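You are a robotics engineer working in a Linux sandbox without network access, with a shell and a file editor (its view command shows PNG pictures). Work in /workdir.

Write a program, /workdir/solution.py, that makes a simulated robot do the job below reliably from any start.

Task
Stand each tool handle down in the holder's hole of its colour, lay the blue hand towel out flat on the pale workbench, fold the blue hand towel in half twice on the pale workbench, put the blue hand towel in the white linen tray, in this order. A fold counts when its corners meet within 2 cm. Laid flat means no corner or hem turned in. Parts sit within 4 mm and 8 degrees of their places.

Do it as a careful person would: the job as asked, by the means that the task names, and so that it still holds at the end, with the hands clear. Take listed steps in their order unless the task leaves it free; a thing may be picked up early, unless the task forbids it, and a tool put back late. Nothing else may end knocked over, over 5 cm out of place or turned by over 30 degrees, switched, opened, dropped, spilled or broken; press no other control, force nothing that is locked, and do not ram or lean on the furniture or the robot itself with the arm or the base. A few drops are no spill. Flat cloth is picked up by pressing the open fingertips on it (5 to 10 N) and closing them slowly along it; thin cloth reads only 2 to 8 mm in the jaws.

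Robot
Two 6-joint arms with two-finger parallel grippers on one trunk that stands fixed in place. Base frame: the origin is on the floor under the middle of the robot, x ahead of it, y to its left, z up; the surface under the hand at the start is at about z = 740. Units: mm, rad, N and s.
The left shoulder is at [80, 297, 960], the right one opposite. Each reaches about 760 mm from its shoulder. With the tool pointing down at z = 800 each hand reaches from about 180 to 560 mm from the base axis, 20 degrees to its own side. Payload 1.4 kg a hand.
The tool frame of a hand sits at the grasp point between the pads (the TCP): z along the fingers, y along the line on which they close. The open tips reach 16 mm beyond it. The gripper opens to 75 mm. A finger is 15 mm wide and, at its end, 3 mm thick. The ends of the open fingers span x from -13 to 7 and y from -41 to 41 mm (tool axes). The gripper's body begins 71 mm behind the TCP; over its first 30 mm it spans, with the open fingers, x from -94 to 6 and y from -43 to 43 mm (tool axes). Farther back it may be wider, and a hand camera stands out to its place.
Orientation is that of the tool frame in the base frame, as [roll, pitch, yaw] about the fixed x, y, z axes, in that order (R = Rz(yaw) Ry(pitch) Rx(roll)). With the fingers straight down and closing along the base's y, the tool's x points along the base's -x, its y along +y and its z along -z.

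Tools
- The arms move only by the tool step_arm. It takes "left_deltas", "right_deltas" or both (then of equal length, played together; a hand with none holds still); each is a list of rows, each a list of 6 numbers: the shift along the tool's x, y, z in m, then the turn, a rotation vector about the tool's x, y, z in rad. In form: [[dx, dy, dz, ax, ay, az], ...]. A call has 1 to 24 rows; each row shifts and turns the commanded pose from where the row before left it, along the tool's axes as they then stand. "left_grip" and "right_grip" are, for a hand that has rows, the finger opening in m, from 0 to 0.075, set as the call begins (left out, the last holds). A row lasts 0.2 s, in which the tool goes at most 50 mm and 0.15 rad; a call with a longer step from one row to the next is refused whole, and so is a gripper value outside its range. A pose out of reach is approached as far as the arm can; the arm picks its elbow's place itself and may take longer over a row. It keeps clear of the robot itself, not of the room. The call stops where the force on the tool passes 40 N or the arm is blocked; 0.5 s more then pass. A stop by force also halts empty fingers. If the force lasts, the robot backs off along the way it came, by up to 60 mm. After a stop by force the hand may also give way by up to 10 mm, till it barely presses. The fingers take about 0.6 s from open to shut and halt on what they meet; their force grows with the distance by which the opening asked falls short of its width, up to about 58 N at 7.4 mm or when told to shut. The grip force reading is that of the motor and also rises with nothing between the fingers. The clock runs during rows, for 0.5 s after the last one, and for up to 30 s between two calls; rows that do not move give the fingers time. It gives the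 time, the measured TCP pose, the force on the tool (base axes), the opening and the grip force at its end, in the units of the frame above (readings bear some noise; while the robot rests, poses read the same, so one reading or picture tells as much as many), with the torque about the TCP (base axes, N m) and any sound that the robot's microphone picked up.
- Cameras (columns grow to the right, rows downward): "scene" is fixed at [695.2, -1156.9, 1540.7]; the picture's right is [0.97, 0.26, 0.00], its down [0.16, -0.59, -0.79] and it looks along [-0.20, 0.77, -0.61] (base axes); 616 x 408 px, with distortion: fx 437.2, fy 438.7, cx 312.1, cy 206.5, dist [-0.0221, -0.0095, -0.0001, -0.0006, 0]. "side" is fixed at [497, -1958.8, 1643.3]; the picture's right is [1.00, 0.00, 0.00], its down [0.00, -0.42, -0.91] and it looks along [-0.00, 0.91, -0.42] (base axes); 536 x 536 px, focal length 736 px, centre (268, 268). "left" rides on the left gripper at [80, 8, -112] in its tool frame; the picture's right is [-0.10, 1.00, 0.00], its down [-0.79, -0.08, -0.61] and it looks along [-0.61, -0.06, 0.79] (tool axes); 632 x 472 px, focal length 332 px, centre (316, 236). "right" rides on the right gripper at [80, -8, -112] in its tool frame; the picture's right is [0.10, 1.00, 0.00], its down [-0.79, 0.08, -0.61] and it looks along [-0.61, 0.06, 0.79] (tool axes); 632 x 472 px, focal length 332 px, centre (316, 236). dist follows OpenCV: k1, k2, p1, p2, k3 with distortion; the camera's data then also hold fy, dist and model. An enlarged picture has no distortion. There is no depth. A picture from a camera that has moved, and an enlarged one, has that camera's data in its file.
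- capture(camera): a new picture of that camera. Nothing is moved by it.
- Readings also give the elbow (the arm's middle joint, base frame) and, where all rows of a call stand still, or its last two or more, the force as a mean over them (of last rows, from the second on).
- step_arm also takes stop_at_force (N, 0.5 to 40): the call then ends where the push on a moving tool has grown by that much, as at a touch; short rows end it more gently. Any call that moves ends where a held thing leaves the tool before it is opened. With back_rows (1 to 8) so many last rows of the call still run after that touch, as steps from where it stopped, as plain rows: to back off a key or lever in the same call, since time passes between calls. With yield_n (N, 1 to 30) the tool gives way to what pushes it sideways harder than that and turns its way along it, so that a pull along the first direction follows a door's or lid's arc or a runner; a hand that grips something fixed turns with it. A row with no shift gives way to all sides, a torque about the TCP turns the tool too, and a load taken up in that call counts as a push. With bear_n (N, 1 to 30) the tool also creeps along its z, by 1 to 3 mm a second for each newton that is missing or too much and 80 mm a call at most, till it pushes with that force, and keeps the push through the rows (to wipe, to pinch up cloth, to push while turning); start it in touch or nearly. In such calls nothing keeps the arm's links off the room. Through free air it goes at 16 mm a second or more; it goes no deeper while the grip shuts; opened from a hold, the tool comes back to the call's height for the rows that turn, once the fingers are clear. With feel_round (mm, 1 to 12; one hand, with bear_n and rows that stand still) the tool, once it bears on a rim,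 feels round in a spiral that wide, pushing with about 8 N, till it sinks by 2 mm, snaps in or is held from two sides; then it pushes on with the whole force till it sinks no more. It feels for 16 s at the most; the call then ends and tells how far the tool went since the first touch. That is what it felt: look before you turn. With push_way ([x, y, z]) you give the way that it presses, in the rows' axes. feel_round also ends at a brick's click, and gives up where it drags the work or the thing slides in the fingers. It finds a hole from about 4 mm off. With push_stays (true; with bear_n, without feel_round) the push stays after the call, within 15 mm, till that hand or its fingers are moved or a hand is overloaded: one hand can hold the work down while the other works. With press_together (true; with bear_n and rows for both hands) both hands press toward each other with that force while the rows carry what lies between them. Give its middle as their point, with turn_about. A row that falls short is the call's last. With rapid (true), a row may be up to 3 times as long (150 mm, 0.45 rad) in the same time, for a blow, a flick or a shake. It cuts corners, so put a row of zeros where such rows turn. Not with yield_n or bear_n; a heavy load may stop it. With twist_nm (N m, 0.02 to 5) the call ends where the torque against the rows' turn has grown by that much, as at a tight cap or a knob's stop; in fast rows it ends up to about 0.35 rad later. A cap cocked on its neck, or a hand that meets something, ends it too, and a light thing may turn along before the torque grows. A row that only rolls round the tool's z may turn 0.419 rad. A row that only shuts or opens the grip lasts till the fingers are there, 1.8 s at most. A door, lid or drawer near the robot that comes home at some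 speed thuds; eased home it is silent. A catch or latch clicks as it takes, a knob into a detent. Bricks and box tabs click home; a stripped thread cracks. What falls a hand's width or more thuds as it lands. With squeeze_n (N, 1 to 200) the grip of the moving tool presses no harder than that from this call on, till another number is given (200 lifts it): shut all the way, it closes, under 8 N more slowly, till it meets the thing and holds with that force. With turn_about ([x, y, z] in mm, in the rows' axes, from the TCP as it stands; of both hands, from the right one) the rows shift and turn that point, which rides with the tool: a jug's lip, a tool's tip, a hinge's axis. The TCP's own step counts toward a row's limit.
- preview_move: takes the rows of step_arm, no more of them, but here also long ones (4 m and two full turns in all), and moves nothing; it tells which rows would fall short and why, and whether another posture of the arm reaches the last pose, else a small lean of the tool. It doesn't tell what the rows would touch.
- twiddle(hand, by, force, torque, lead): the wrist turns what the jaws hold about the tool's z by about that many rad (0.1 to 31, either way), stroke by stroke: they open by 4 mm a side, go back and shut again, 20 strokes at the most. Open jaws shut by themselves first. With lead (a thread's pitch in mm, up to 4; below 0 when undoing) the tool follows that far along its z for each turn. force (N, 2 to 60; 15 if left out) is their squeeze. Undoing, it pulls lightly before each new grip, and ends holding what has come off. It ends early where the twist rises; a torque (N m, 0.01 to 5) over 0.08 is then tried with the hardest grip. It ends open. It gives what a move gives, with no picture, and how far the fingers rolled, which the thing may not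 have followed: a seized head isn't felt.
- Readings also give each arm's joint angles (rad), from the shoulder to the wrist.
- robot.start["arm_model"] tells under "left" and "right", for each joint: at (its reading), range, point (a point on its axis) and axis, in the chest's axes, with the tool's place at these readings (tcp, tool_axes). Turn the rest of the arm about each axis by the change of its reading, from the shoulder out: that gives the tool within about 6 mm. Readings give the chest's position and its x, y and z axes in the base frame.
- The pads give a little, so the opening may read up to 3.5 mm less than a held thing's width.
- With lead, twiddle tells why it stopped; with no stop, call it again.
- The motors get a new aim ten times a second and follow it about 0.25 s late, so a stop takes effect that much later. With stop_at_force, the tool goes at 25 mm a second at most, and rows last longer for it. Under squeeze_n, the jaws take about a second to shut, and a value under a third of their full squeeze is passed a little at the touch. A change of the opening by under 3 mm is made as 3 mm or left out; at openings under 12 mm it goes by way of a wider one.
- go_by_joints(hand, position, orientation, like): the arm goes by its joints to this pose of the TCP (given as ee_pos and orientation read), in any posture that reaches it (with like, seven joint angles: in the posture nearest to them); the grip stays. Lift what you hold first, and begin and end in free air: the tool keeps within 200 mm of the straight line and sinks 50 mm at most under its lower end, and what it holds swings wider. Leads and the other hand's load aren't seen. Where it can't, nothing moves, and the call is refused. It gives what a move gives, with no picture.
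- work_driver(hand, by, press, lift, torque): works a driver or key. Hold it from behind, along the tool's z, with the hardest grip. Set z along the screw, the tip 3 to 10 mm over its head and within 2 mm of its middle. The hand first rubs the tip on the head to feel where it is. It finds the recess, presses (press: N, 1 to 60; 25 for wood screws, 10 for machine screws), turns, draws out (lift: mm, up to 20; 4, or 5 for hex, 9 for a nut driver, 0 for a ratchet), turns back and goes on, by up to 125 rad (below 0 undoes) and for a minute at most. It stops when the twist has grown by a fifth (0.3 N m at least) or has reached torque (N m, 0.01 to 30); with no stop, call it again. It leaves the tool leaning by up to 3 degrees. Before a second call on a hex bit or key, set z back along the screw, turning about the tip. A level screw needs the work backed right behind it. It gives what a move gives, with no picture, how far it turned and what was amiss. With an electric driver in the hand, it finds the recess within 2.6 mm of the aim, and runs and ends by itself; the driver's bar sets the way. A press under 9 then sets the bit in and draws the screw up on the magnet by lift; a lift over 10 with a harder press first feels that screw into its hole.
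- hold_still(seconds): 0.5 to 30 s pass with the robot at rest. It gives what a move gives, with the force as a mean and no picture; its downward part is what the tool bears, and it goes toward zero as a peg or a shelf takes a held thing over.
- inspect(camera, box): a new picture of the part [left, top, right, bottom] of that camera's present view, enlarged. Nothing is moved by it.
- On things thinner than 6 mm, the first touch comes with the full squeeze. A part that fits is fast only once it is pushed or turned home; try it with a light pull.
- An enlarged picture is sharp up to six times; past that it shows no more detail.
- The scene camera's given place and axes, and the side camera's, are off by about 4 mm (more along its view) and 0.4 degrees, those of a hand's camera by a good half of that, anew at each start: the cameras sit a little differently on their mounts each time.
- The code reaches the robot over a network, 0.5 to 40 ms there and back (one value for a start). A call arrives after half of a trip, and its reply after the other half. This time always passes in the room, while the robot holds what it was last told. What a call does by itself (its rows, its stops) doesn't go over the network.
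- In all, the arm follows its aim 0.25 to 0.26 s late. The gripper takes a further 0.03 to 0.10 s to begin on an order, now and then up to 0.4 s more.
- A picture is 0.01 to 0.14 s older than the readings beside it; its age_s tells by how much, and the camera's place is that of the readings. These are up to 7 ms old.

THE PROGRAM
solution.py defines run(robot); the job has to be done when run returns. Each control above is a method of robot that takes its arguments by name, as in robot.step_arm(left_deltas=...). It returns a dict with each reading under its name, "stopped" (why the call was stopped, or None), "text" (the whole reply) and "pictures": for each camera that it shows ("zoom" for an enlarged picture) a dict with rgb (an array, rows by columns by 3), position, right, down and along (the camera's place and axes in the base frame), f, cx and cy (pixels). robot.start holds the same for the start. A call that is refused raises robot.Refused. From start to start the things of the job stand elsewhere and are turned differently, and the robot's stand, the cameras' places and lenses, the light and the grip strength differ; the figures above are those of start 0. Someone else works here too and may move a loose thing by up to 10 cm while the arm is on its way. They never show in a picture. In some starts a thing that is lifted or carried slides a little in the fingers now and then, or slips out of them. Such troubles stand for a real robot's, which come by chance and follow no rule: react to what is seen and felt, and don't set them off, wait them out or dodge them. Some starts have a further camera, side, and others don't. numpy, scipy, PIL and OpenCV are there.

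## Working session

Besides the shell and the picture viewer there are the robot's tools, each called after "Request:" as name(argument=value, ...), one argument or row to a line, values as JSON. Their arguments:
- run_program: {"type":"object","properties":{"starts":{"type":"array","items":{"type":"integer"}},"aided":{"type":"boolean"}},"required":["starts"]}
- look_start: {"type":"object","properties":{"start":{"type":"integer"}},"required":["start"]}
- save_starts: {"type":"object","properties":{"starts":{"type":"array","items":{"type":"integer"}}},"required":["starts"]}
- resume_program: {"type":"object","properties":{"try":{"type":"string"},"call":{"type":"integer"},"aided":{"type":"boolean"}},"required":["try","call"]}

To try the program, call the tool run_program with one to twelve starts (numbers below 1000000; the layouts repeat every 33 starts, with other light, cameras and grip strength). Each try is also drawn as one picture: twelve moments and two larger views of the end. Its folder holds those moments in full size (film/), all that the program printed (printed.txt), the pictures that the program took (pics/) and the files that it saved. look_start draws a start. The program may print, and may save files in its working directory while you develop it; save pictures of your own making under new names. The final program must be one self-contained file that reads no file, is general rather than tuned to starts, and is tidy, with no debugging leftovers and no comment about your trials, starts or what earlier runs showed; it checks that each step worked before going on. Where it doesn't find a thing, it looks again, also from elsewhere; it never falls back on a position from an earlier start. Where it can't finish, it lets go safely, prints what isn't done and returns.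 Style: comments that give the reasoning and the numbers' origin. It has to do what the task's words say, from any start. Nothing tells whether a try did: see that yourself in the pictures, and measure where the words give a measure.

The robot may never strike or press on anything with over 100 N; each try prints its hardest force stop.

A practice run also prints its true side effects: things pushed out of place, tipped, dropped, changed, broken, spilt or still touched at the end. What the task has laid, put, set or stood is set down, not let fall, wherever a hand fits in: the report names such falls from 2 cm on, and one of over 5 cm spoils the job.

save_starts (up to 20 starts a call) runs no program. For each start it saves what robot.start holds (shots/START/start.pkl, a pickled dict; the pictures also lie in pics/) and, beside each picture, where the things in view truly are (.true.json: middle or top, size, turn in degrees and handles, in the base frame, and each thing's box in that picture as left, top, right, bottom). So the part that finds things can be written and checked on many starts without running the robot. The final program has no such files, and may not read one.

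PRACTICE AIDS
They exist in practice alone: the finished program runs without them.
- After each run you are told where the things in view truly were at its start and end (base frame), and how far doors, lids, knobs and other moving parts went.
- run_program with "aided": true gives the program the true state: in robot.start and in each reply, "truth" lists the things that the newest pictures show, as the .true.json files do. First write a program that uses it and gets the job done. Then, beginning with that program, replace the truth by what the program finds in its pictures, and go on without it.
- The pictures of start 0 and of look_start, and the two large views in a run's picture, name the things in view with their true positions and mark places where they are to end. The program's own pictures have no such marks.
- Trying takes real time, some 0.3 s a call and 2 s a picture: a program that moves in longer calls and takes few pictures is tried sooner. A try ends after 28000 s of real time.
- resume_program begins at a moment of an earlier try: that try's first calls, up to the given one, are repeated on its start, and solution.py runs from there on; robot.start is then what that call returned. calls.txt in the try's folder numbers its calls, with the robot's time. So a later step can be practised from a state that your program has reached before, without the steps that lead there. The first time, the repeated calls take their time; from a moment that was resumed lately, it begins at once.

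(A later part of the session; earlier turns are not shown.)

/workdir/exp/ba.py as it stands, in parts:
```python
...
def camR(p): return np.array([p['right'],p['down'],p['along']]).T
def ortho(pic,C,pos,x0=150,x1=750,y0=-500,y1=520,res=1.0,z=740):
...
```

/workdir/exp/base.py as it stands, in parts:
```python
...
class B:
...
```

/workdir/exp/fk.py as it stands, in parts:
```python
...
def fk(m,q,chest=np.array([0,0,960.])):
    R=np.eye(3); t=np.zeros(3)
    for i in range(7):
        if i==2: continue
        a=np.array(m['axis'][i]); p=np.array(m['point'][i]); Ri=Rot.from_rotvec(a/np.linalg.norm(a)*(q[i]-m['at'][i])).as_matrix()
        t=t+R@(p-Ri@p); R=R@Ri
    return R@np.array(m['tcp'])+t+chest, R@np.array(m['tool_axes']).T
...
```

View /tmp/m.png

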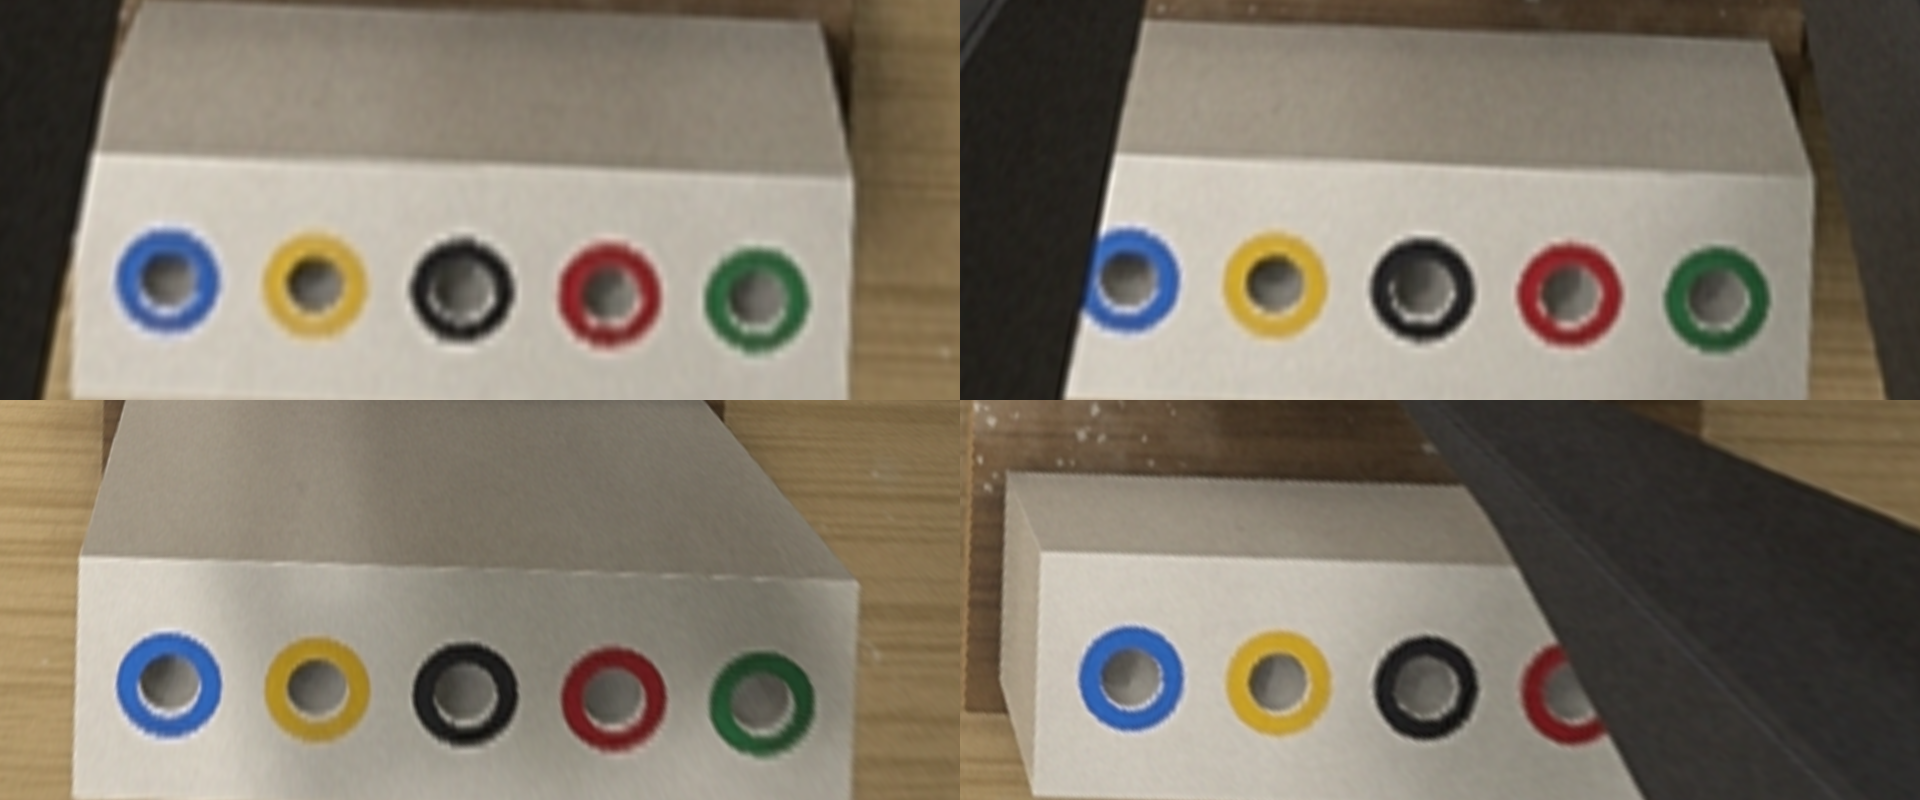

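```bash
cd /workdir; cat > exp/ba4.py <<'EOF'
import sys; sys.path.insert(0,'exp')
from ba import *
from fk import fk
run=sys.argv[1]
log=pickle.load(open(run+'/log.pkl','rb'))
pics=[e for e in log if e[0]=='pic' and e[1] in('left','right')]
C,T,P=pickle.load(open(run+'/ba.pkl','rb'))
truth={t['name']:t for e in pics for t in e[4]}
hc=np.array(truth['clay tool holder']['centre'])
obs={'blue':[],'green':[]}
for i,e in enumerate(pics):
    im,ok,_,_=ortho(e[2],C[i],T[i],x0=hc[0]-30,x1=hc[0]+60,y0=hc[1]-120,y1=hc[1]+120,res=.5,z=794)
    if (T[i,2]-794)/np.linalg.norm(T[i]-hc)<0.5: continue
    hsv=cv2.cvtColor(im,cv2.COLOR_RGB2HSV)
    for n,(a,b) in dict(blue=(100,120),green=(55,85)).items():
        m=((hsv[...,0]>a)&(hsv[...,0]<b)&(hsv[...,1]>80)&ok).astype(np.uint8)
        for c in cv2.findContours(m,cv2.RETR_EXTERNAL,cv2.CHAIN_APPROX_NONE)[0]:
            A=cv2.contourArea(c)
            (x,y),r=cv2.minEnclosingCircle(c)
            if 1700<A<2500 and A>0.9*np.pi*r*r:
                mm=cv2.moments(c); q=np.array([hc[0]-30+mm['m01']/mm['m00']*.5,hc[1]-120+mm['m10']/mm['m00']*.5,794]); obs[n].append((T[i],(q-T[i])/np.linalg.norm(q-T[i])))
X={}
for n,o in obs.items():
    A=sum(np.eye(3)-np.outer(d,d) for t,d in o); b=sum((np.eye(3)-np.outer(d,d))@t for t,d in o); X[n]=np.linalg.solve(A,b); print(n,len(o),X[n])
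d=X['green']-X['blue']; s=144/np.linalg.norm(d); yaw=np.arctan2(d[0],d[1]); R=Rot.from_rotvec([0,0,yaw]).as_matrix(); mid=(X['green']+X['blue'])/2
print('scale',s,'yaw',np.degrees(yaw),'top',740+(mid[2]-740)*s)
mid[2]=740; T=(T-mid)@R.T*s+[hc[0],hc[1],740]; C=R@C
pickle.dump((C,T),open(run+'/true.pkl','wb'))
M=log[0][2]['arm_model']
for h in('left','right'):
    idx=[i for i,e in enumerate(pics) if e[1]==h]
    for i in idx:
        p=pics[i][2]; r=pics[i][3]; C0=camR(p); dR=C[i]@C0.T; tcp=T[i]+dR@(np.array(r[h+'_ee_pos'])-p['position']); Rm=Rot.from_euler('xyz',r[h+'_orientation']).as_matrix()
        print(h,i,'cam',T[i]-p['position'],'tcp',tcp-r[h+'_ee_pos'],'rot base',np.degrees(Rot.from_matrix(dR).as_rotvec()),'rot tool',np.degrees(Rm.T@Rot.from_matrix(dR).as_rotvec()),np.array(r[h+'_joint angles'])[[0,1,3,4,5,6]])
EOF
python3 exp/ba4.py runs/004_start0
```

```text
blue 14 [580.75 162.35 795.35]
green 6 [585.87 308.91 794.76]
scale 0.9819187233648172 yaw 1.9993603141780993 top 794.0556758795843
left 0 cam [ 8.96 -2.15  6.86] tcp [-1.02  4.43 -0.04] rot base [0.36 5.22 4.45] rot tool [-0.41  5.17 -4.5 ] [0.17 0.05 1.76 1.32 1.56 0.16]
left 1 cam [ 8.14 -4.89  7.55] tcp [-1.89  1.13  0.82] rot base [0.32 5.21 4.18] rot tool [-0.33  5.17 -4.22] [0.14 0.36 1.59 1.19 1.56 0.14]
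left 2 cam [ 8.47 -5.97  7.76] tcp [-1.57 -0.09  0.82] rot base [0.19 5.25 4.18] rot tool [-0.25  5.21 -4.22] [0.12 0.68 1.3  1.15 1.56 0.12]
left 3 cam [ 9.37 -3.12  7.47] tcp [-0.81  3.13  0.75] rot base [0.29 5.24 4.44] rot tool [-0.26  5.21 -4.47] [0.13 0.39 1.57 1.19 1.56 0.13]
left 4 cam [ 5.86 -1.08  3.27] tcp [-2.86  5.32 -6.26] rot base [-0.61  5.51  4.25] rot tool [-0.45  5.51 -4.28] [ 0.2  -0.11  2.24  0.78  1.62  0.2 ]
left 5 cam [ 3.4  -3.66  0.52] tcp [ -2.55   1.46 -11.32] rot base [-1.92  5.7   3.43] rot tool [-0.05  5.67 -3.98] [0.16 0.1  2.09 0.44 1.64 0.14]
left 6 cam [ 3.97 -0.93 -4.4 ] tcp [  1.06   1.98 -18.1 ] rot base [-3.5   6.07  2.03] rot tool [ 1.04  6.04 -3.95] [0.15 0.22 2.06 0.08 1.67 0.11]
left 7 cam [ 5.6   1.3  -1.97] tcp [  1.86   7.1  -15.57] rot base [-1.87  5.63  2.91] rot tool [-1.48  5.84 -2.71] [0.31 0.3  2.   0.11 1.9  0.35]
left 8 cam [10.59  4.2   1.63] tcp [ 0.55 11.96 -5.12] rot base [0.62 4.36 4.09] rot tool [-3.99  3.44 -2.89] [0.42 0.38 1.67 0.87 1.86 0.92]
left 9 cam [ 1.94 -0.96  5.64] tcp [-3.97  4.43  0.4 ] rot base [0.93 5.1  4.21] rot tool [ 2.93  4.31 -4.18] [ 0.25  0.45  1.59  1.1   1.58 -0.53]
left 10 cam [-2.08  8.47 -1.3 ] tcp [-6.1  10.08 -2.07] rot base [1.22 5.21 4.54] rot tool [ 5.21  1.28 -4.53] [ 0.29  0.37  1.72  1.06  1.57 -1.26]
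left 11 cam [-7.34  3.68 -2.96] tcp [-7.3   3.74 -3.08] rot base [0.51 7.67 3.63] rot tool [ 4.91  0.57 -6.93] [ 0.11  0.34  1.91  0.83  1.06 -1.44]
left 12 cam [-8.58  1.8  -3.83] tcp [-5.18  1.33 -2.21] rot base [-0.26  8.53  2.93] rot tool [ 4.08 -0.29 -8.05] [-0.02  0.13  2.27  0.78  0.8  -1.59]
left 13 cam [-8.71  3.42 -2.6 ] tcp [-4.63  2.94 -0.91] rot base [-0.35  8.28  3.16] rot tool [ 3.7  -0.28 -8.05] [-0.02  0.55  1.68  0.93  0.8  -1.6 ]
left 14 cam [-0.11  4.23  4.44] tcp [-4.41  9.33  0.09] rot base [1.39 4.95 4.4 ] rot tool [ 3.54  3.67 -4.44] [ 0.36  0.44  1.4   1.29  1.56 -0.69]
left 15 cam [15.08 -0.9   2.83] tcp [ 0.54  4.48 -1.47] rot base [0.79 5.38 4.09] rot tool [-4.28  3.33 -4.1 ] [0.19 0.42 1.44 1.29 1.57 0.96]
left 16 cam [18.01  8.88 -4.34] tcp [ 1.68 12.12 -3.71] rot base [1.22 5.27 4.39] rot tool [-5.4  -0.23 -4.39] [0.29 0.37 1.51 1.27 1.57 1.69]
left 17 cam [14.7   3.95  2.65] tcp [ 3.97 13.8   0.46] rot base [2.3  3.52 4.58] rot tool [-3.95  3.   -3.76] [0.53 0.59 1.18 1.46 1.75 0.97]
left 18 cam [11.38  0.69  5.13] tcp [-0.18  8.1  -6.59] rot base [0.76 7.12 3.75] rot tool [-3.74  4.14 -5.85] [0.33 0.14 1.89 0.78 1.29 0.78]
left 19 cam [11.27  3.96  1.18] tcp [-1.9  14.73 -6.28] rot base [2.5  6.07 4.35] rot tool [-4.9   4.12 -4.59] [0.5  0.83 0.93 1.27 1.54 0.9 ]
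left 20 cam [9.57 4.94 5.45] tcp [ 1.97 17.74 -2.22] rot base [3.37 4.7  4.48] rot tool [-3.22  4.79 -4.5 ] [0.72 0.72 1.31 1.01 1.57 0.62]
left 21 cam [3.25 0.62 2.52] tcp [-2.78  8.87 -9.17] rot base [0.46 5.84 3.88] rot tool [-1.54  5.61 -3.95] [0.44 0.58 1.55 0.58 1.65 0.32]
left 22 cam [11.18 -1.82  4.51] tcp [-0.91  4.23 -3.17] rot base [0.19 5.57 4.08] rot tool [-2.58  4.66 -4.4 ] [ 0.16 -0.2   2.08  1.16  1.52  0.56]
left 23 cam [12.69 -2.72  6.29] tcp [ 0.47  2.81 -0.08] rot base [0.33 5.49 4.12] rot tool [-2.1   4.46 -4.79] [ 0.1  -0.11  1.76  1.5   1.44  0.49]
left 24 cam [11.43 -7.11  4.65] tcp [-0.15 -4.94 -5.04] rot base [-2.34  5.66  4.06] rot tool [-0.75  5.66 -4.62] [-0.17 -0.35  2.32  1.    1.5   0.24]
right 25 cam [ 5.91 -0.84 -3.25] tcp [ 4.32 -3.29 -4.49] rot base [-2.89  0.65  2.41] rot tool [ 2.91  0.66 -2.39] [0.17 0.05 1.77 1.32 1.57 0.17]
right 26 cam [ 5.84  0.67 -3.31] tcp [ 4.7  -2.32 -4.29] rot base [-3.07  0.45  2.25] rot tool [ 3.08  0.45 -2.24] [0.26 0.41 1.52 1.21 1.57 0.26]
right 27 cam [ 6.11  1.95 -3.6 ] tcp [ 5.47 -1.   -4.24] rot base [-3.11  0.18  2.24] rot tool [ 3.09  0.2  -2.26] [0.33 0.77 1.14 1.22 1.57 0.33]
right 28 cam [ 6.31  2.12 -2.85] tcp [ 5.51 -1.73 -4.81] rot base [-3.18 -0.46  2.21] rot tool [ 3.01  1.17 -2.18] [0.55 0.62 1.23 1.3  1.57 0.04]
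right 29 cam [ 6.08  0.48 -2.25] tcp [ 5.95 -3.15 -5.45] rot base [-3.44 -1.25  1.55] rot tool [ 2.86  1.53 -2.31] [0.8  0.27 1.84 0.79 1.57 0.03]
right 30 cam [ 3.28  3.16 -1.01] tcp [ 2.99  0.37 -5.58] rot base [-3.67 -0.93  0.8 ] rot tool [ 2.45  1.92 -2.3 ] [ 0.69  0.47  1.59  0.56  1.53 -0.08]
right 31 cam [ 4.51  1.42 -1.88] tcp [ 5.16 -0.38 -6.99] rot base [-3.59 -0.76 -0.18] rot tool [ 2.27  2.   -2.08] [ 0.72  0.5   1.65  0.2   1.53 -0.05]
right 32 cam [ 4.8  -0.95 -5.25] tcp [ 5.6  -2.77 -4.32] rot base [-3.65 -0.77  1.58] rot tool [ 2.89 -0.72 -2.75] [0.75 0.59 1.16 1.12 1.8  0.71]
right 33 cam [3.34 7.8  1.36] tcp [ 1.81  1.24 -2.97] rot base [-3.12 -0.88  2.46] rot tool [ 0.88  3.09 -2.49] [ 0.63  0.59  1.17  1.37  1.57 -0.94]
right 34 cam [ 0.81  0.3  -9.75] tcp [ 2.73 -3.1  -7.09] rot base [-3.24  0.26  2.69] rot tool [ 2.51 -2.11 -2.65] [0.43 0.56 1.24 1.35 1.57 1.2 ]
right 35 cam [ 4.41  2.98 -6.14] tcp [ 3.35 -1.11 -8.54] rot base [-3.67 -0.22  1.97] rot tool [ 3.69  0.41 -1.9 ] [0.41 0.33 1.61 1.07 1.26 0.44]
right 36 cam [ 6.17 -1.33 -4.95] tcp [ 8.1  -3.31 -3.08] rot base [-2.95 -0.46  2.58] rot tool [ 2.94 -1.15 -2.37] [0.64 0.61 1.17 1.52 1.8  0.65]
right 37 cam [ 5.88 -1.1  -5.28] tcp [ 7.85 -3.21 -3.35] rot base [-3.03 -0.48  2.59] rot tool [ 3.01 -1.16 -2.38] [0.64 0.61 1.17 1.52 1.8  0.65]
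right 38 cam [ 6.53  0.59 -1.59] tcp [ 5.37 -1.38 -2.57] rot base [-3.29  1.1   1.69] rot tool [ 2.69  0.58 -2.7 ] [0.24 0.09 2.2  0.66 1.9  0.18]
```

```bash
cd /workdir; cat > exp/ba5.py <<'EOF'
import sys; sys.path.insert(0,'exp')
from ba import *
from fk import fk
run=sys.argv[1]
log=pickle.load(open(run+'/log.pkl','rb'))
pics=[e for e in log if e[0]=='pic' and e[1] in('left','right')]
C,T=pickle.load(open(run+'/true.pkl','rb'))
M=log[0][2]['arm_model']; J=[0,1,3,4,5,6]
def frames(m,q):
    R=np.eye(3); t=np.array([0,0,960.]); out=[]
    for i in J:
        a=np.array(m['axis'][i]); p=np.array(m['point'][i]); out.append((R@p+t,R@a)); Ri=Rot.from_rotvec(a/np.linalg.norm(a)*(q[i]-m['at'][i])).as_matrix()
        t=t+R@(p-Ri@p); R=R@Ri
    return out,R@np.array(m['tcp'])+t
def grav(m,q):
    fr,tcp=frames(m,q); pts=[f[0] for f in fr]
    coms=[(1,(pts[1]+pts[2])/2,1.2),(2,(pts[2]+pts[3])/2,1.0),(3,(pts[3]+pts[4])/2,.45),(4,pts[5],.4),(5,pts[5]*.6+tcp*.4,.7)]
    return np.array([sum(np.cross(c-fr[j][0],[0,0,-9.81*w])@fr[j][1]/1000 for k,c,w in coms if k>=j) for j in range(6)])
for h in('left','right'):
    idx=[i for i,e in enumerate(pics) if e[1]==h]; m=M[h]
    Q=np.array([pics[i][3][h+'_joint angles'] for i in idx]); G=np.array([grav(m,q) for q in Q])
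    S=np.sign(np.diff(np.vstack([m['at'],Q]),axis=0))[:,J]
    Xc=[]
    for i,q in zip(idx,Q):
        p,R=fk(m,q); Xc.append((R.T@(pics[i][2]['position']-p),R.T@camR(pics[i][2])))
    def res(x,use):
        out=[]
        for k,i in enumerate(idx):
            q=Q[k].copy(); q[J]+=np.radians(x[:6]+use[0]*x[12:18]*G[k]+use[1]*x[18:24]*S[k]+use[3]*x[30:36]*np.tanh(G[k]/.1))
            p,R=fk(m,q); t=p+R@(Xc[k][0]+x[6:9]); Cc=R@Rot.from_rotvec(np.radians(x[9:12])).as_matrix()@Xc[k][1]
            if use[2]:
                Rb=Rot.from_rotvec(np.radians(x[27:30])).as_matrix(); b=np.array(m['point'][0])+[0,0,960]; t=Rb@(t-b)+b+x[24:27]; Cc=Rb@Cc
            out.append(np.r_[t-T[i],np.degrees(Rot.from_matrix(Cc@C[i].T).as_rotvec())*4])
        return np.r_[np.ravel(out),x*0.05]
    for use in ([0,0,0,0],[1,0,0,0],[0,0,1,0],[1,0,1,0],[1,1,1,0],[1,0,1,1]):
        s=least_squares(res,np.zeros(36),args=(use,),loss='soft_l1'); r=s.fun[:-36].reshape(-1,6); x=s.x
        print(h,use,'rms',np.sqrt((r**2).mean(0))/[1,1,1,4,4,4],'\n   off',x[:6],'cam',x[6:12],'\n   flex',x[12:18],'back',x[18:24],'base',x[24:30],'gback',x[30:])
EOF
python3 exp/ba5.py runs/004_start0; for s in 1 2; do python3 exp/ba3.py runs/004_start$s >/dev/null;  python3 exp/ba4.py runs/004_start$s | head -3; python3 exp/ba5.py runs/004_start$s; done
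```

```text
left [0, 0, 0, 0] rms [1.81 3.16 4.96 0.47 0.45 0.26] 
   off [-1.19  3.48 -3.88  5.84 -0.36  5.54] cam [-4.77  5.73  0.21  0.27  0.1   2.38] 
   flex [0. 0. 0. 0. 0. 0.] back [0. 0. 0. 0. 0. 0.] base [0. 0. 0. 0. 0. 0.] gback [0. 0. 0. 0. 0. 0.]
left [1, 0, 0, 0] rms [1.85 3.02 3.93 0.52 0.52 0.25] 
   off [-1.25  4.57 -5.29  6.09 -0.34  6.58] cam [-4.43  7.56  2.2   0.33  0.02  3.45] 
   flex [ 0.   -0.15  0.22  0.44  0.38  7.61] back [0. 0. 0. 0. 0. 0.] base [0. 0. 0. 0. 0. 0.] gback [0. 0. 0. 0. 0. 0.]
left [0, 0, 1, 0] rms [0.72 1.12 0.83 0.26 0.34 0.19] 
   off [ 0.14 -0.33  0.73  5.24 -0.74  4.05] cam [-0.85 -1.59  1.23 -0.03  0.1  -0.56] 
   flex [-0. -0. -0.  0. -0. -0.] back [-0. -0. -0.  0.  0. -0.] base [22.7   6.84 -3.98  0.1  -0.34 -0.14] gback [0. 0. 0. 0. 0. 0.]
left [1, 0, 1, 0] rms [0.66 1.12 0.75 0.19 0.21 0.19] 
   off [ 0.19 -0.53  0.43  5.41 -0.65  4.63] cam [-0.46 -1.01  3.49 -0.05  0.02 -0.11] 
   flex [-0.    0.04  0.04  0.75  1.02  3.29] back [-0. -0.  0.  0. -0. -0.] base [23.98  7.09 -3.19 -0.15 -0.59 -0.2 ] gback [0. 0. 0. 0. 0. 0.]
left [1, 1, 1, 0] rms [0.66 0.9  0.76 0.18 0.2  0.13] 
   off [ 0.17 -0.3   0.15  5.65 -0.66  4.37] cam [-0.82 -1.46  1.8  -0.08  0.02 -0.3 ] 
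   flex [-0.    0.03  0.02  0.7   0.97  0.18] back [-0.17 -0.01  0.05 -0.01 -0.05 -0.07] base [22.91  6.9  -5.8  -0.14 -0.63 -0.17] gback [0. 0. 0. 0. 0. 0.]
left [1, 0, 1, 1] rms [0.61 1.11 0.78 0.18 0.18 0.19] 
   off [ 0.17 -0.3   0.12  5.41 -0.62  4.39] cam [-0.41 -1.46  3.2  -0.05  0.07 -0.3 ] 
   flex [-0.    0.05  0.08  0.41  0.79 -1.05] back [ 0. -0. -0.  0.  0. -0.] base [24.1   6.79 -3.71 -0.17 -0.62 -0.17] gback [ 0.   -0.3   0.12  0.25  0.05  0.4 ]
right [0, 0, 0, 0] rms [1.02 1.63 1.07 0.22 0.22 0.12] 
   off [ 0.7   1.15 -0.85  0.87  2.86 -4.48] cam [-3.81  7.9   1.47  0.07  0.18  2.86] 
   flex [0. 0. 0. 0. 0. 0.] back [0. 0. 0. 0. 0. 0.] base [0. 0. 0. 0. 0. 0.] gback [0. 0. 0. 0. 0. 0.]
right [1, 0, 0, 0] rms [1.17 1.53 0.75 0.15 0.13 0.12] 
   off [ 0.71  1.79 -2.52  1.18  2.79 -4.63] cam [-3.67  8.26  3.04  0.17  0.08  3.02] 
   flex [ 0.   -0.07  0.26  0.44  0.44  1.78] back [0. 0. 0. 0. 0. 0.] base [0. 0. 0. 0. 0. 0.] gback [0. 0. 0. 0. 0. 0.]
right [0, 0, 1, 0] rms [0.64 0.85 0.41 0.2  0.17 0.13] 
   off [ 0.52  0.11  0.51  1.09  2.61 -1.96] cam [-3.68  2.9   1.52  0.09  0.11  0.72] 
   flex [-0. -0. -0. -0.  0.  0.] back [ 0.  0. -0.  0. -0.  0.] base [ 7.55  1.12 -3.79 -0.04 -0.54  0.52] gback [0. 0. 0. 0. 0. 0.]
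right [1, 0, 1, 0] rms [0.67 0.73 0.28 0.09 0.09 0.12] 
   off [ 0.52  0.11  0.59  1.29  2.63 -1.48] cam [-3.11  1.74  3.02  0.19  0.05  0.22] 
   flex [ 0.    0.01 -0.07  0.64  0.84  0.74] back [ 0.  0.  0.  0.  0. -0.] base [ 7.72  1.77 -3.52  0.11 -0.56  0.52] gback [0. 0. 0. 0. 0. 0.]
right [1, 1, 1, 0] rms [0.39 0.42 0.17 0.09 0.05 0.07] 
   off [ 0.56 -0.06  0.37  1.58  2.69 -0.28] cam [-2.82 -0.17  2.82  0.19  0.03 -0.93] 
   flex [-0.    0.04 -0.08  0.59  0.72  0.62] back [-0.15 -0.05  0.02 -0.07 -0.07 -0.08] base [ 8.26  1.21 -4.77  0.18 -0.58  0.56] gback [0. 0. 0. 0. 0. 0.]
right [1, 0, 1, 1] rms [0.56 0.81 0.3  0.06 0.07 0.12] 
   off [ 0.51 -0.03  0.08  1.37  2.64 -1.49] cam [-3.22  1.75  3.03  0.2   0.08  0.2 ] 
   flex [-0.    0.02  0.    0.28  1.64 -0.32] back [ 0. -0. -0. -0. -0.  0.] base [ 7.64  1.86 -3.92  0.09 -0.5   0.51] gback [ 0.   -0.03  0.08  0.19 -0.13  0.11]
blue 17 [512.33 219.34 793.53]
green 2 [512.6  363.5  792.98]
scale 0.9988856157838945 yaw 0.10680420871368745 top 793.1972176013153
left [0, 0, 0, 0] rms [1.38 1.03 1.25 0.27 0.29 0.24] 
   off [ 0.57 -0.92  1.35 -1.62  1.02  1.72] cam [-0.63  4.44 -2.97 -0.22  0.04  1.78] 
   flex [0. 0. 0. 0. 0. 0.] back [0. 0. 0. 0. 0. 0.] base [0. 0. 0. 0. 0. 0.] gback [0. 0. 0. 0. 0. 0.]
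left [1, 0, 0, 0] rms [1.1  0.9  0.82 0.21 0.25 0.22] 
   off [ 0.54 -1.66  0.04 -1.2   1.   -0.43] cam [-0.15 -0.5  -0.95 -0.19 -0.06 -0.38] 
   flex [0.   0.09 0.19 0.63 0.62 3.85] back [0. 0. 0. 0. 0. 0.] base [0. 0. 0. 0. 0. 0.] gback [0. 0. 0. 0. 0. 0.]
left [0, 0, 1, 0] rms [1.04 0.92 0.55 0.23 0.26 0.22] 
   off [-0.03  0.21  0.89 -1.65  0.78 -1.59] cam [-0.64 -0.66 -2.99 -0.06  0.1  -1.  ] 
   flex [ 0.  0.  0.  0. -0.  0.] back [-0. -0.  0.  0.  0.  0.] base [-3.03 -3.38  0.6   0.13 -0.69  0.03] gback [0. 0. 0. 0. 0. 0.]
left [1, 0, 1, 0] rms [0.85 0.82 0.55 0.16 0.18 0.21] 
   off [ 0.01 -0.01  0.23 -1.35  0.85 -2.04] cam [-0.25 -2.16 -1.3  -0.1   0.01 -1.51] 
   flex [0.   0.04 0.1  0.59 1.08 2.13] back [-0.  0.  0.  0.  0.  0.] base [-2.06 -3.21  0.42 -0.08 -0.91 -0.  ] gback [0. 0. 0. 0. 0. 0.]
left [1, 1, 1, 0] rms [0.59 0.4  0.36 0.11 0.11 0.14] 
   off [-0.01  0.27 -0.07 -1.26  0.89 -1.2 ] cam [-0.5   0.11 -2.06 -0.16  0.   -0.6 ] 
   flex [-0.    0.04  0.1   0.47  1.    0.5 ] back [-0.17 -0.08 -0.06 -0.14 -0.12 -0.15] base [-2.93 -3.65 -0.57 -0.18 -1.03  0.01] gback [0. 0. 0. 0. 0. 0.]
left [1, 0, 1, 1] rms [0.85 0.82 0.54 0.16 0.18 0.21] 
   off [ 0.   -0.01  0.1  -1.35  0.85 -2.05] cam [-0.23 -2.17 -1.34 -0.1   0.03 -1.51] 
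   flex [-0.    0.04  0.1   0.55  0.89 -1.24] back [-0. -0. -0. -0. -0. -0.] base [-2.06 -3.25  0.34 -0.08 -0.91 -0.01] gback [ 0.   -0.01  0.1   0.02  0.05  0.36]
right [0, 0, 0, 0] rms [0.92 1.74 0.93 0.31 0.24 0.21] 
   off [-0.42  0.81 -0.07  0.09 -0.02 -2.58] cam [-1.42  1.02 -2.6  -0.24 -0.01  1.09] 
   flex [0. 0. 0. 0. 0. 0.] back [0. 0. 0. 0. 0. 0.] base [0. 0. 0. 0. 0. 0.] gback [0. 0. 0. 0. 0. 0.]
right [1, 0, 0, 0] rms [0.95 1.64 0.8  0.2  0.14 0.22] 
   off [-0.44  0.97 -2.46  0.34 -0.08 -2.73] cam [-1.4   1.5  -0.9  -0.1   0.01  1.19] 
   flex [ 0.   -0.03  0.41  0.42  0.76  1.01] back [0. 0. 0. 0. 0. 0.] base [0. 0. 0. 0. 0. 0.] gback [0. 0. 0. 0. 0. 0.]
right [0, 0, 1, 0] rms [0.81 1.39 0.42 0.23 0.18 0.17] 
   off [-0.06  0.44  0.96  0.07 -0.72 -2.82] cam [-1.45  1.88 -1.98 -0.2   0.    1.68] 
   flex [-0.  0.  0.  0.  0.  0.] back [-0. -0. -0. -0.  0. -0.] base [ 5.98 -1.31 -1.38 -0.37 -0.94 -0.06] gback [0. 0. 0. 0. 0. 0.]
right [1, 0, 1, 0] rms [0.79 1.32 0.35 0.1  0.11 0.17] 
   off [-0.08  0.67  0.32  0.08 -0.74 -3.04] cam [-0.86  2.21 -0.15 -0.07  0.01  1.84] 
   flex [ 0.   -0.01  0.09  0.55  1.26 -2.12] back [ 0. -0.  0. -0.  0.  0.] base [ 5.82 -0.72 -0.02 -0.24 -0.99 -0.09] gback [0. 0. 0. 0. 0. 0.]
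right [1, 1, 1, 0] rms [0.61 1.04 0.38 0.09 0.06 0.1 ] 
   off [-0.06  0.18  0.17  0.41 -0.69 -2.7 ] cam [-0.44  2.2  -0.9  -0.1   0.01  1.54] 
   flex [ 0.    0.04  0.07  0.47  1.18 -0.58] back [-0.15 -0.09 -0.02 -0.09 -0.04 -0.14] base [ 6.69 -1.01 -2.17 -0.21 -0.96 -0.06] gback [0. 0. 0. 0. 0. 0.]
right [1, 0, 1, 1] rms [0.76 1.35 0.35 0.08 0.1  0.16] 
   off [-0.08  0.27  0.01  0.12 -0.71 -2.95] cam [-0.96  2.07 -0.09 -0.07  0.02  1.77] 
   flex [-0.   -0.    0.15  0.24  1.21  0.  ] back [-0.  0. -0.  0.  0. -0.] base [ 5.92 -0.71 -0.16 -0.23 -0.97 -0.08] gback [-0.    0.27  0.01  0.16  0.02 -0.22]
blue 17 [522.73 166.9  794.67]
green 9 [525.95 312.06 794.74]
scale 0.9918003589384008 yaw 1.2708566866024162 top 794.2592619232182
left [0, 0, 0, 0] rms [0.79 0.88 0.78 0.21 0.2  0.22] 
   off [-0.31  0.58 -0.59  1.14 -0.18 -2.8 ] cam [ 0.76 -7.54 -1.16  0.08  0.06 -4.  ] 
   flex [0. 0. 0. 0. 0. 0.] back [0. 0. 0. 0. 0. 0.] base [0. 0. 0. 0. 0. 0.] gback [0. 0. 0. 0. 0. 0.]
left [1, 0, 0, 0] rms [0.6  0.77 0.75 0.18 0.15 0.2 ] 
   off [-0.36  0.42 -2.69  1.47 -0.18 -1.07] cam [ 0.67 -4.26  0.28  0.13 -0.03 -2.25] 
   flex [-0.    0.01  0.36  0.28  0.43  4.86] back [0. 0. 0. 0. 0. 0.] base [0. 0. 0. 0. 0. 0.] gback [0. 0. 0. 0. 0. 0.]
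left [0, 0, 1, 0] rms [0.46 0.69 0.37 0.16 0.18 0.14] 
   off [-0.12  0.34  0.27  1.06 -0.7   1.19] cam [ 0.68  1.08 -1.77  0.09  0.07 -0.13] 
   flex [ 0.  0.  0. -0.  0.  0.] back [ 0.  0. -0. -0.  0. -0.] base [ 4.49  0.63 -1.14  0.42 -0.63  0.12] gback [0. 0. 0. 0. 0. 0.]
left [1, 0, 1, 0] rms [0.33 0.6  0.32 0.09 0.12 0.14] 
   off [-0.09  0.13 -0.39  1.2  -0.61  1.53] cam [ 0.93  1.31 -0.31  0.07  0.01  0.15] 
   flex [-0.    0.03  0.12  0.39  0.82  1.86] back [-0. -0. -0. -0. -0.  0.] base [ 5.32  0.79 -0.7   0.22 -0.79  0.09] gback [0. 0. 0. 0. 0. 0.]
left [1, 1, 1, 0] rms [0.2  0.4  0.31 0.06 0.07 0.08] 
   off [-0.08  0.27 -0.51  1.24 -0.58  0.89] cam [ 0.9   0.09 -0.74  0.03  0.01 -0.49] 
   flex [0.   0.04 0.11 0.35 0.77 0.14] back [-0.12 -0.03  0.01 -0.05 -0.07 -0.07] base [ 4.84  0.73 -1.29  0.17 -0.86  0.09] gback [0. 0. 0. 0. 0. 0.]
left [1, 0, 1, 1] rms [0.33 0.59 0.32 0.08 0.11 0.14] 
   off [-0.1   0.06 -0.23  1.19 -0.59  1.43] cam [ 0.97  1.13 -0.42  0.08  0.04  0.07] 
   flex [-0.    0.04  0.13  0.24  0.56 -1.58] back [ 0. -0.  0. -0. -0. -0.] base [ 5.32  0.64 -0.85  0.21 -0.81  0.1 ] gback [ 0.    0.06 -0.23  0.11  0.06  0.33]
right [0, 0, 0, 0] rms [1.15 2.19 1.47 0.26 0.33 0.2 ] 
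   off [-0.63  2.37 -2.19  2.65 -0.18 -3.72] cam [-3.65  0.7   1.21  0.02  0.24  0.33] 
   flex [0. 0. 0. 0. 0. 0.] back [0. 0. 0. 0. 0. 0.] base [0. 0. 0. 0. 0. 0.] gback [0. 0. 0. 0. 0. 0.]
right [1, 0, 0, 0] rms [1.24 2.07 1.2  0.18 0.24 0.19] 
   off [-0.67  3.11 -4.98  3.03 -0.25 -4.8 ] cam [-3.54  3.13  3.19  0.15  0.13  1.34] 
   flex [ 0.   -0.09  0.47  0.43  0.15  3.91] back [0. 0. 0. 0. 0. 0.] base [0. 0. 0. 0. 0. 0.] gback [0. 0. 0. 0. 0. 0.]
right [0, 0, 1, 0] rms [0.85 1.   1.22 0.19 0.33 0.15] 
   off [-0.13  1.    0.28  2.2  -1.03 -3.13] cam [-3.88 -0.12  2.17  0.1   0.18  0.16] 
   flex [ 0. -0. -0.  0. -0.  0.] back [-0. -0. -0.  0. -0. -0.] base [ 9.79  0.2  -1.64 -0.46 -0.99 -0.13] gback [0. 0. 0. 0. 0. 0.]
right [1, 0, 1, 0] rms [0.74 0.96 1.19 0.1  0.27 0.13] 
   off [-0.19  1.45 -1.02  2.42 -0.95 -3.21] cam [-3.4  -0.15  4.26  0.18  0.11  0.11] 
   flex [-0.   -0.03  0.17  0.52  0.46  1.88] back [-0.  0.  0.  0. -0.  0.] base [ 8.96  1.07 -0.45 -0.29 -0.94 -0.19] gback [0. 0. 0. 0. 0. 0.]
right [1, 1, 1, 0] rms [0.54 0.6  1.29 0.09 0.25 0.1 ] 
   off [-0.15  1.16 -1.18  2.93 -0.85 -2.83] cam [-2.94 -0.41  3.21  0.15  0.1  -0.23] 
   flex [-0.    0.02  0.11  0.51  0.54  1.5 ] back [-0.14 -0.08 -0.01 -0.06 -0.01 -0.05] base [ 9.62  0.84 -3.78 -0.16 -1.01 -0.15] gback [0. 0. 0. 0. 0. 0.]
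right [1, 0, 1, 1] rms [0.77 1.02 1.1  0.08 0.21 0.13] 
   off [-0.21  0.71 -0.72  2.41 -0.89 -2.97] cam [-3.51 -0.7   4.17  0.16  0.14 -0.18] 
   flex [-0.   -0.02  0.25  0.01  0.34 -0.08] back [ 0.  0.  0.  0. -0.  0.] base [ 8.77  1.39 -0.42 -0.25 -0.95 -0.21] gback [ 0.    0.71 -0.72  0.28  0.04  0.2 ]
```

```bash
cd /workdir; cat > exp/fr.py <<'EOF'
import sys; sys.path.insert(0,'exp')
from ba import *
from fk import fk
J=[0,1,3,4,5,6]
def ik(m,p,R,q):
    q=np.array(q,float)
    def r(x):
        q[J]=x; a,B=fk(m,q); return np.r_[a-p,200*Rot.from_matrix(B@R.T).as_rotvec()]
    q[J]=least_squares(r,q[J].copy()).x; return q
for s in (0,1):
  log=pickle.load(open(f'runs/004_start{s}/log.pkl','rb')); M=log[0][2]['arm_model']
  for h in ('left','right'):
    prev=np.array(M[h]['at']); pc=log[0][3][h][0]
    for e in log:
        if e[0]!='move' or np.allclose(e[3][h][0],pc): continue
        if 'out of reach' in e[2]['text']: break
        pc=e[3][h][0]
        q=np.array(e[2][h+'_joint angles']); qc=ik(M[h],*e[3][h],q)
        print(h,'err mrad',((q-qc)[J]*1000).round(),'dq',((q-prev)[J]*1000).round()); prev=q
EOF
python3 exp/fr.py
```

```text
left err mrad [ -8.  -7.  -6.   0. -11. -10.] dq [13.  0. -0. -1. -0. 13.]
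left err mrad [  5. -14.  17.  -4.  -9.   4.] dq [ -25.  311. -168. -131.    2.  -23.]
left err mrad [  4. -15.  11. -12.  -7.   5.] dq [ -22.  312. -286.  -40.    2.  -21.]
left err mrad [-5. 14. -4. -2. -7. -4.] dq [  12. -284.  265.   42.    0.   13.]
left err mrad [ -4.  17. -17.  18.  -4.  -4.] dq [  71. -505.  671. -412.   56.   62.]
left err mrad [ 7. -9. 13. -2. -5.  6.] dq [ -38.  208. -144. -341.   24.  -52.]
left err mrad [  7. -13.  11.   5.  -1.   6.] dq [ -17.  124.  -29. -357.   25.  -37.]
left err mrad [ -6. -14.  15. -14. -10.  -6.] dq [160.  77. -67.  31. 230. 247.]
left err mrad [ -8. -12.  12.  -7.   4.  -3.] dq [ 112.   82. -324.  763.  -42.  565.]
left err mrad [  7. -11.   9.  -4.   7.  11.] dq [ -171.    66.   -84.   227.  -279. -1452.]
left err mrad [ 5. -9. -3. -1. 13.  9.] dq [-140. -108.  316. -274. -515. -909.]
left err mrad [  8.   9. -11.   7.  13.  13.] dq [-125. -208.  359.  -49. -264. -150.]
left err mrad [ -7. -14.  13. -10.  11.  -6.] dq [  -6.  416. -588.  148.   -3.   -7.]
left err mrad [ -5. -12.  12.  -7.  -7.  -3.] dq [ 383. -105. -277.  370.  768.  914.]
left err mrad [ -4.  12. -10.   7.  -2.  -6.] dq [ -67.  -72.  113.  -26.    5. 2374.]
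right err mrad [ 6. -9. -0.  6.  0. 11.] dq [-898. -321.  470. -146.    9. -889.]
right err mrad [-3. -9. 11.  3. -2. -5.] dq [270.  10.   0.  -2.  -2. 263.]
right err mrad [ -4. -13.   9.   5.  -4.  -4.] dq [  93.  353. -248. -108.   -2.   95.]
right err mrad [ -5. -24.  25. -12.  -4.  -7.] dq [  64.  365. -384.    7.    0.   62.]
right err mrad [ -3.  20. -11.  -1.  -4.   7.] dq [ 224. -149.   88.   80.    0. -288.]
right err mrad [ -3.  21. -16.  11.  -5.   8.] dq [ 251. -350.  607. -511.    4.  -10.]
right err mrad [  6. -11.  12.  10.  10.   5.] dq [-112.  202. -243. -224.  -40. -110.]
right err mrad [ -4. -13. -10.  13.   2.  -6.] dq [  26.   26.   56. -366.   -4.   30.]
right err mrad [  3. -14.  18. -12.  -6.  -6.] dq [  32.   96. -494.  923.  272.  761.]
right err mrad [  5.   5. -12.  -3.   3.   7.] dq [ -121.    -2.    14.   248.  -225. -1650.]
right err mrad [ 5. 15. -8.  6.  9.  8.] dq [-218. -260.  440. -300. -314. 1377.]
left err mrad [ 4. 11. -9.  7.  2.  6.] dq [-35. -64. 168. -90.  -5. -30.]
left err mrad [  5. -12.  13.   5.   3.   7.] dq [ -37.  295. -169. -129.    1.  -37.]
left err mrad [  0. -17.  18.   3.   3.   4.] dq [ -26.  307. -276.  -34.    0.  -24.]
left err mrad [ -7.  14. -10.  -8.   3. -10.] dq [  14. -281.  253.   21.    0.    7.]
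left err mrad [ -9.   9. -10.   4. -11.  -5.] dq [  68. -513.  684. -420.   39.   68.]
left err mrad [  4. -10.  14.  11. -10.   5.] dq [ -36.  214. -150. -314.   26.  -53.]
left err mrad [ -0. -14.  18.   6.  -8.   6.] dq [ -21.  124.  -23. -369.   23.  -35.]
left err mrad [ -2. -15.  18. -15.  -8. -10.] dq [171.  77. -71.  28. 239. 243.]
left err mrad [ -5. -13.  14.  -6.   6.  -5.] dq [ 111.   82. -326.  766.  -42.  567.]
left err mrad [  3. -11.   9.  -4.   7.   9.] dq [ -178.    68.   -86.   226.  -281. -1452.]
left err mrad [ 4. -5. -5.  5. 11. 13.] dq [-138. -103.  314. -267. -517. -904.]
left err mrad [ 6.  6. -7.  5. 12. 13.] dq [-125. -215.  365.  -58. -263. -153.]
left err mrad [ -0. -15.  18. -12.   6.   1.] dq [   2.  418. -588.  148.   -6.    0.]
left err mrad [ -4. -21.  25. -16.  -9.  -6.] dq [ 377. -114. -269.  363.  770.  904.]
left err mrad [ -5.  12.  -5.   4.  -2. -12.] dq [ -67.  -63.  106.  -19.    7. 2371.]
right err mrad [ 4. -7.  8.  6.  2.  7.] dq [-932. -375.  478.  -90.   10. -923.]
right err mrad [-6. -5. 10.  3.  0. -8.] dq [269.  12.  -9.  -2.  -2. 264.]
right err mrad [ -4. -10.  13.   2.  -2.  -8.] dq [  96.  352. -244. -111.   -2.   94.]
right err mrad [ -5. -13.  11.  -7.  -4.  -7.] dq [  64.  372. -402.   15.   -2.   66.]
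right err mrad [ -3.  17. -10.  -4.  -4.   4.] dq [ 224. -162.  103.   72.    0. -291.]
right err mrad [ -7.  14. -14.  14.  -5.   6.] dq [ 247. -354.  608. -505.    4.   -9.]
right err mrad [  6. -11.  10.   9.  10.   8.] dq [-108.  209. -246. -228.  -40. -105.]
right err mrad [ -2. -13. -10.  15.   7.  -3.] dq [  28.   26.   57. -363.    1.   30.]
right err mrad [ -1. -16.  17. -10.  -6.  -6.] dq [  26.   94. -495.  923.  267.  758.]
right err mrad [ 5.  8. -9. -5.  5.  8.] dq [ -118.     4.    17.   244.  -223. -1650.]
right err mrad [ 3. 10. -4.  4.  9.  7.] dq [-219. -269.  442. -300. -316. 1376.]
```

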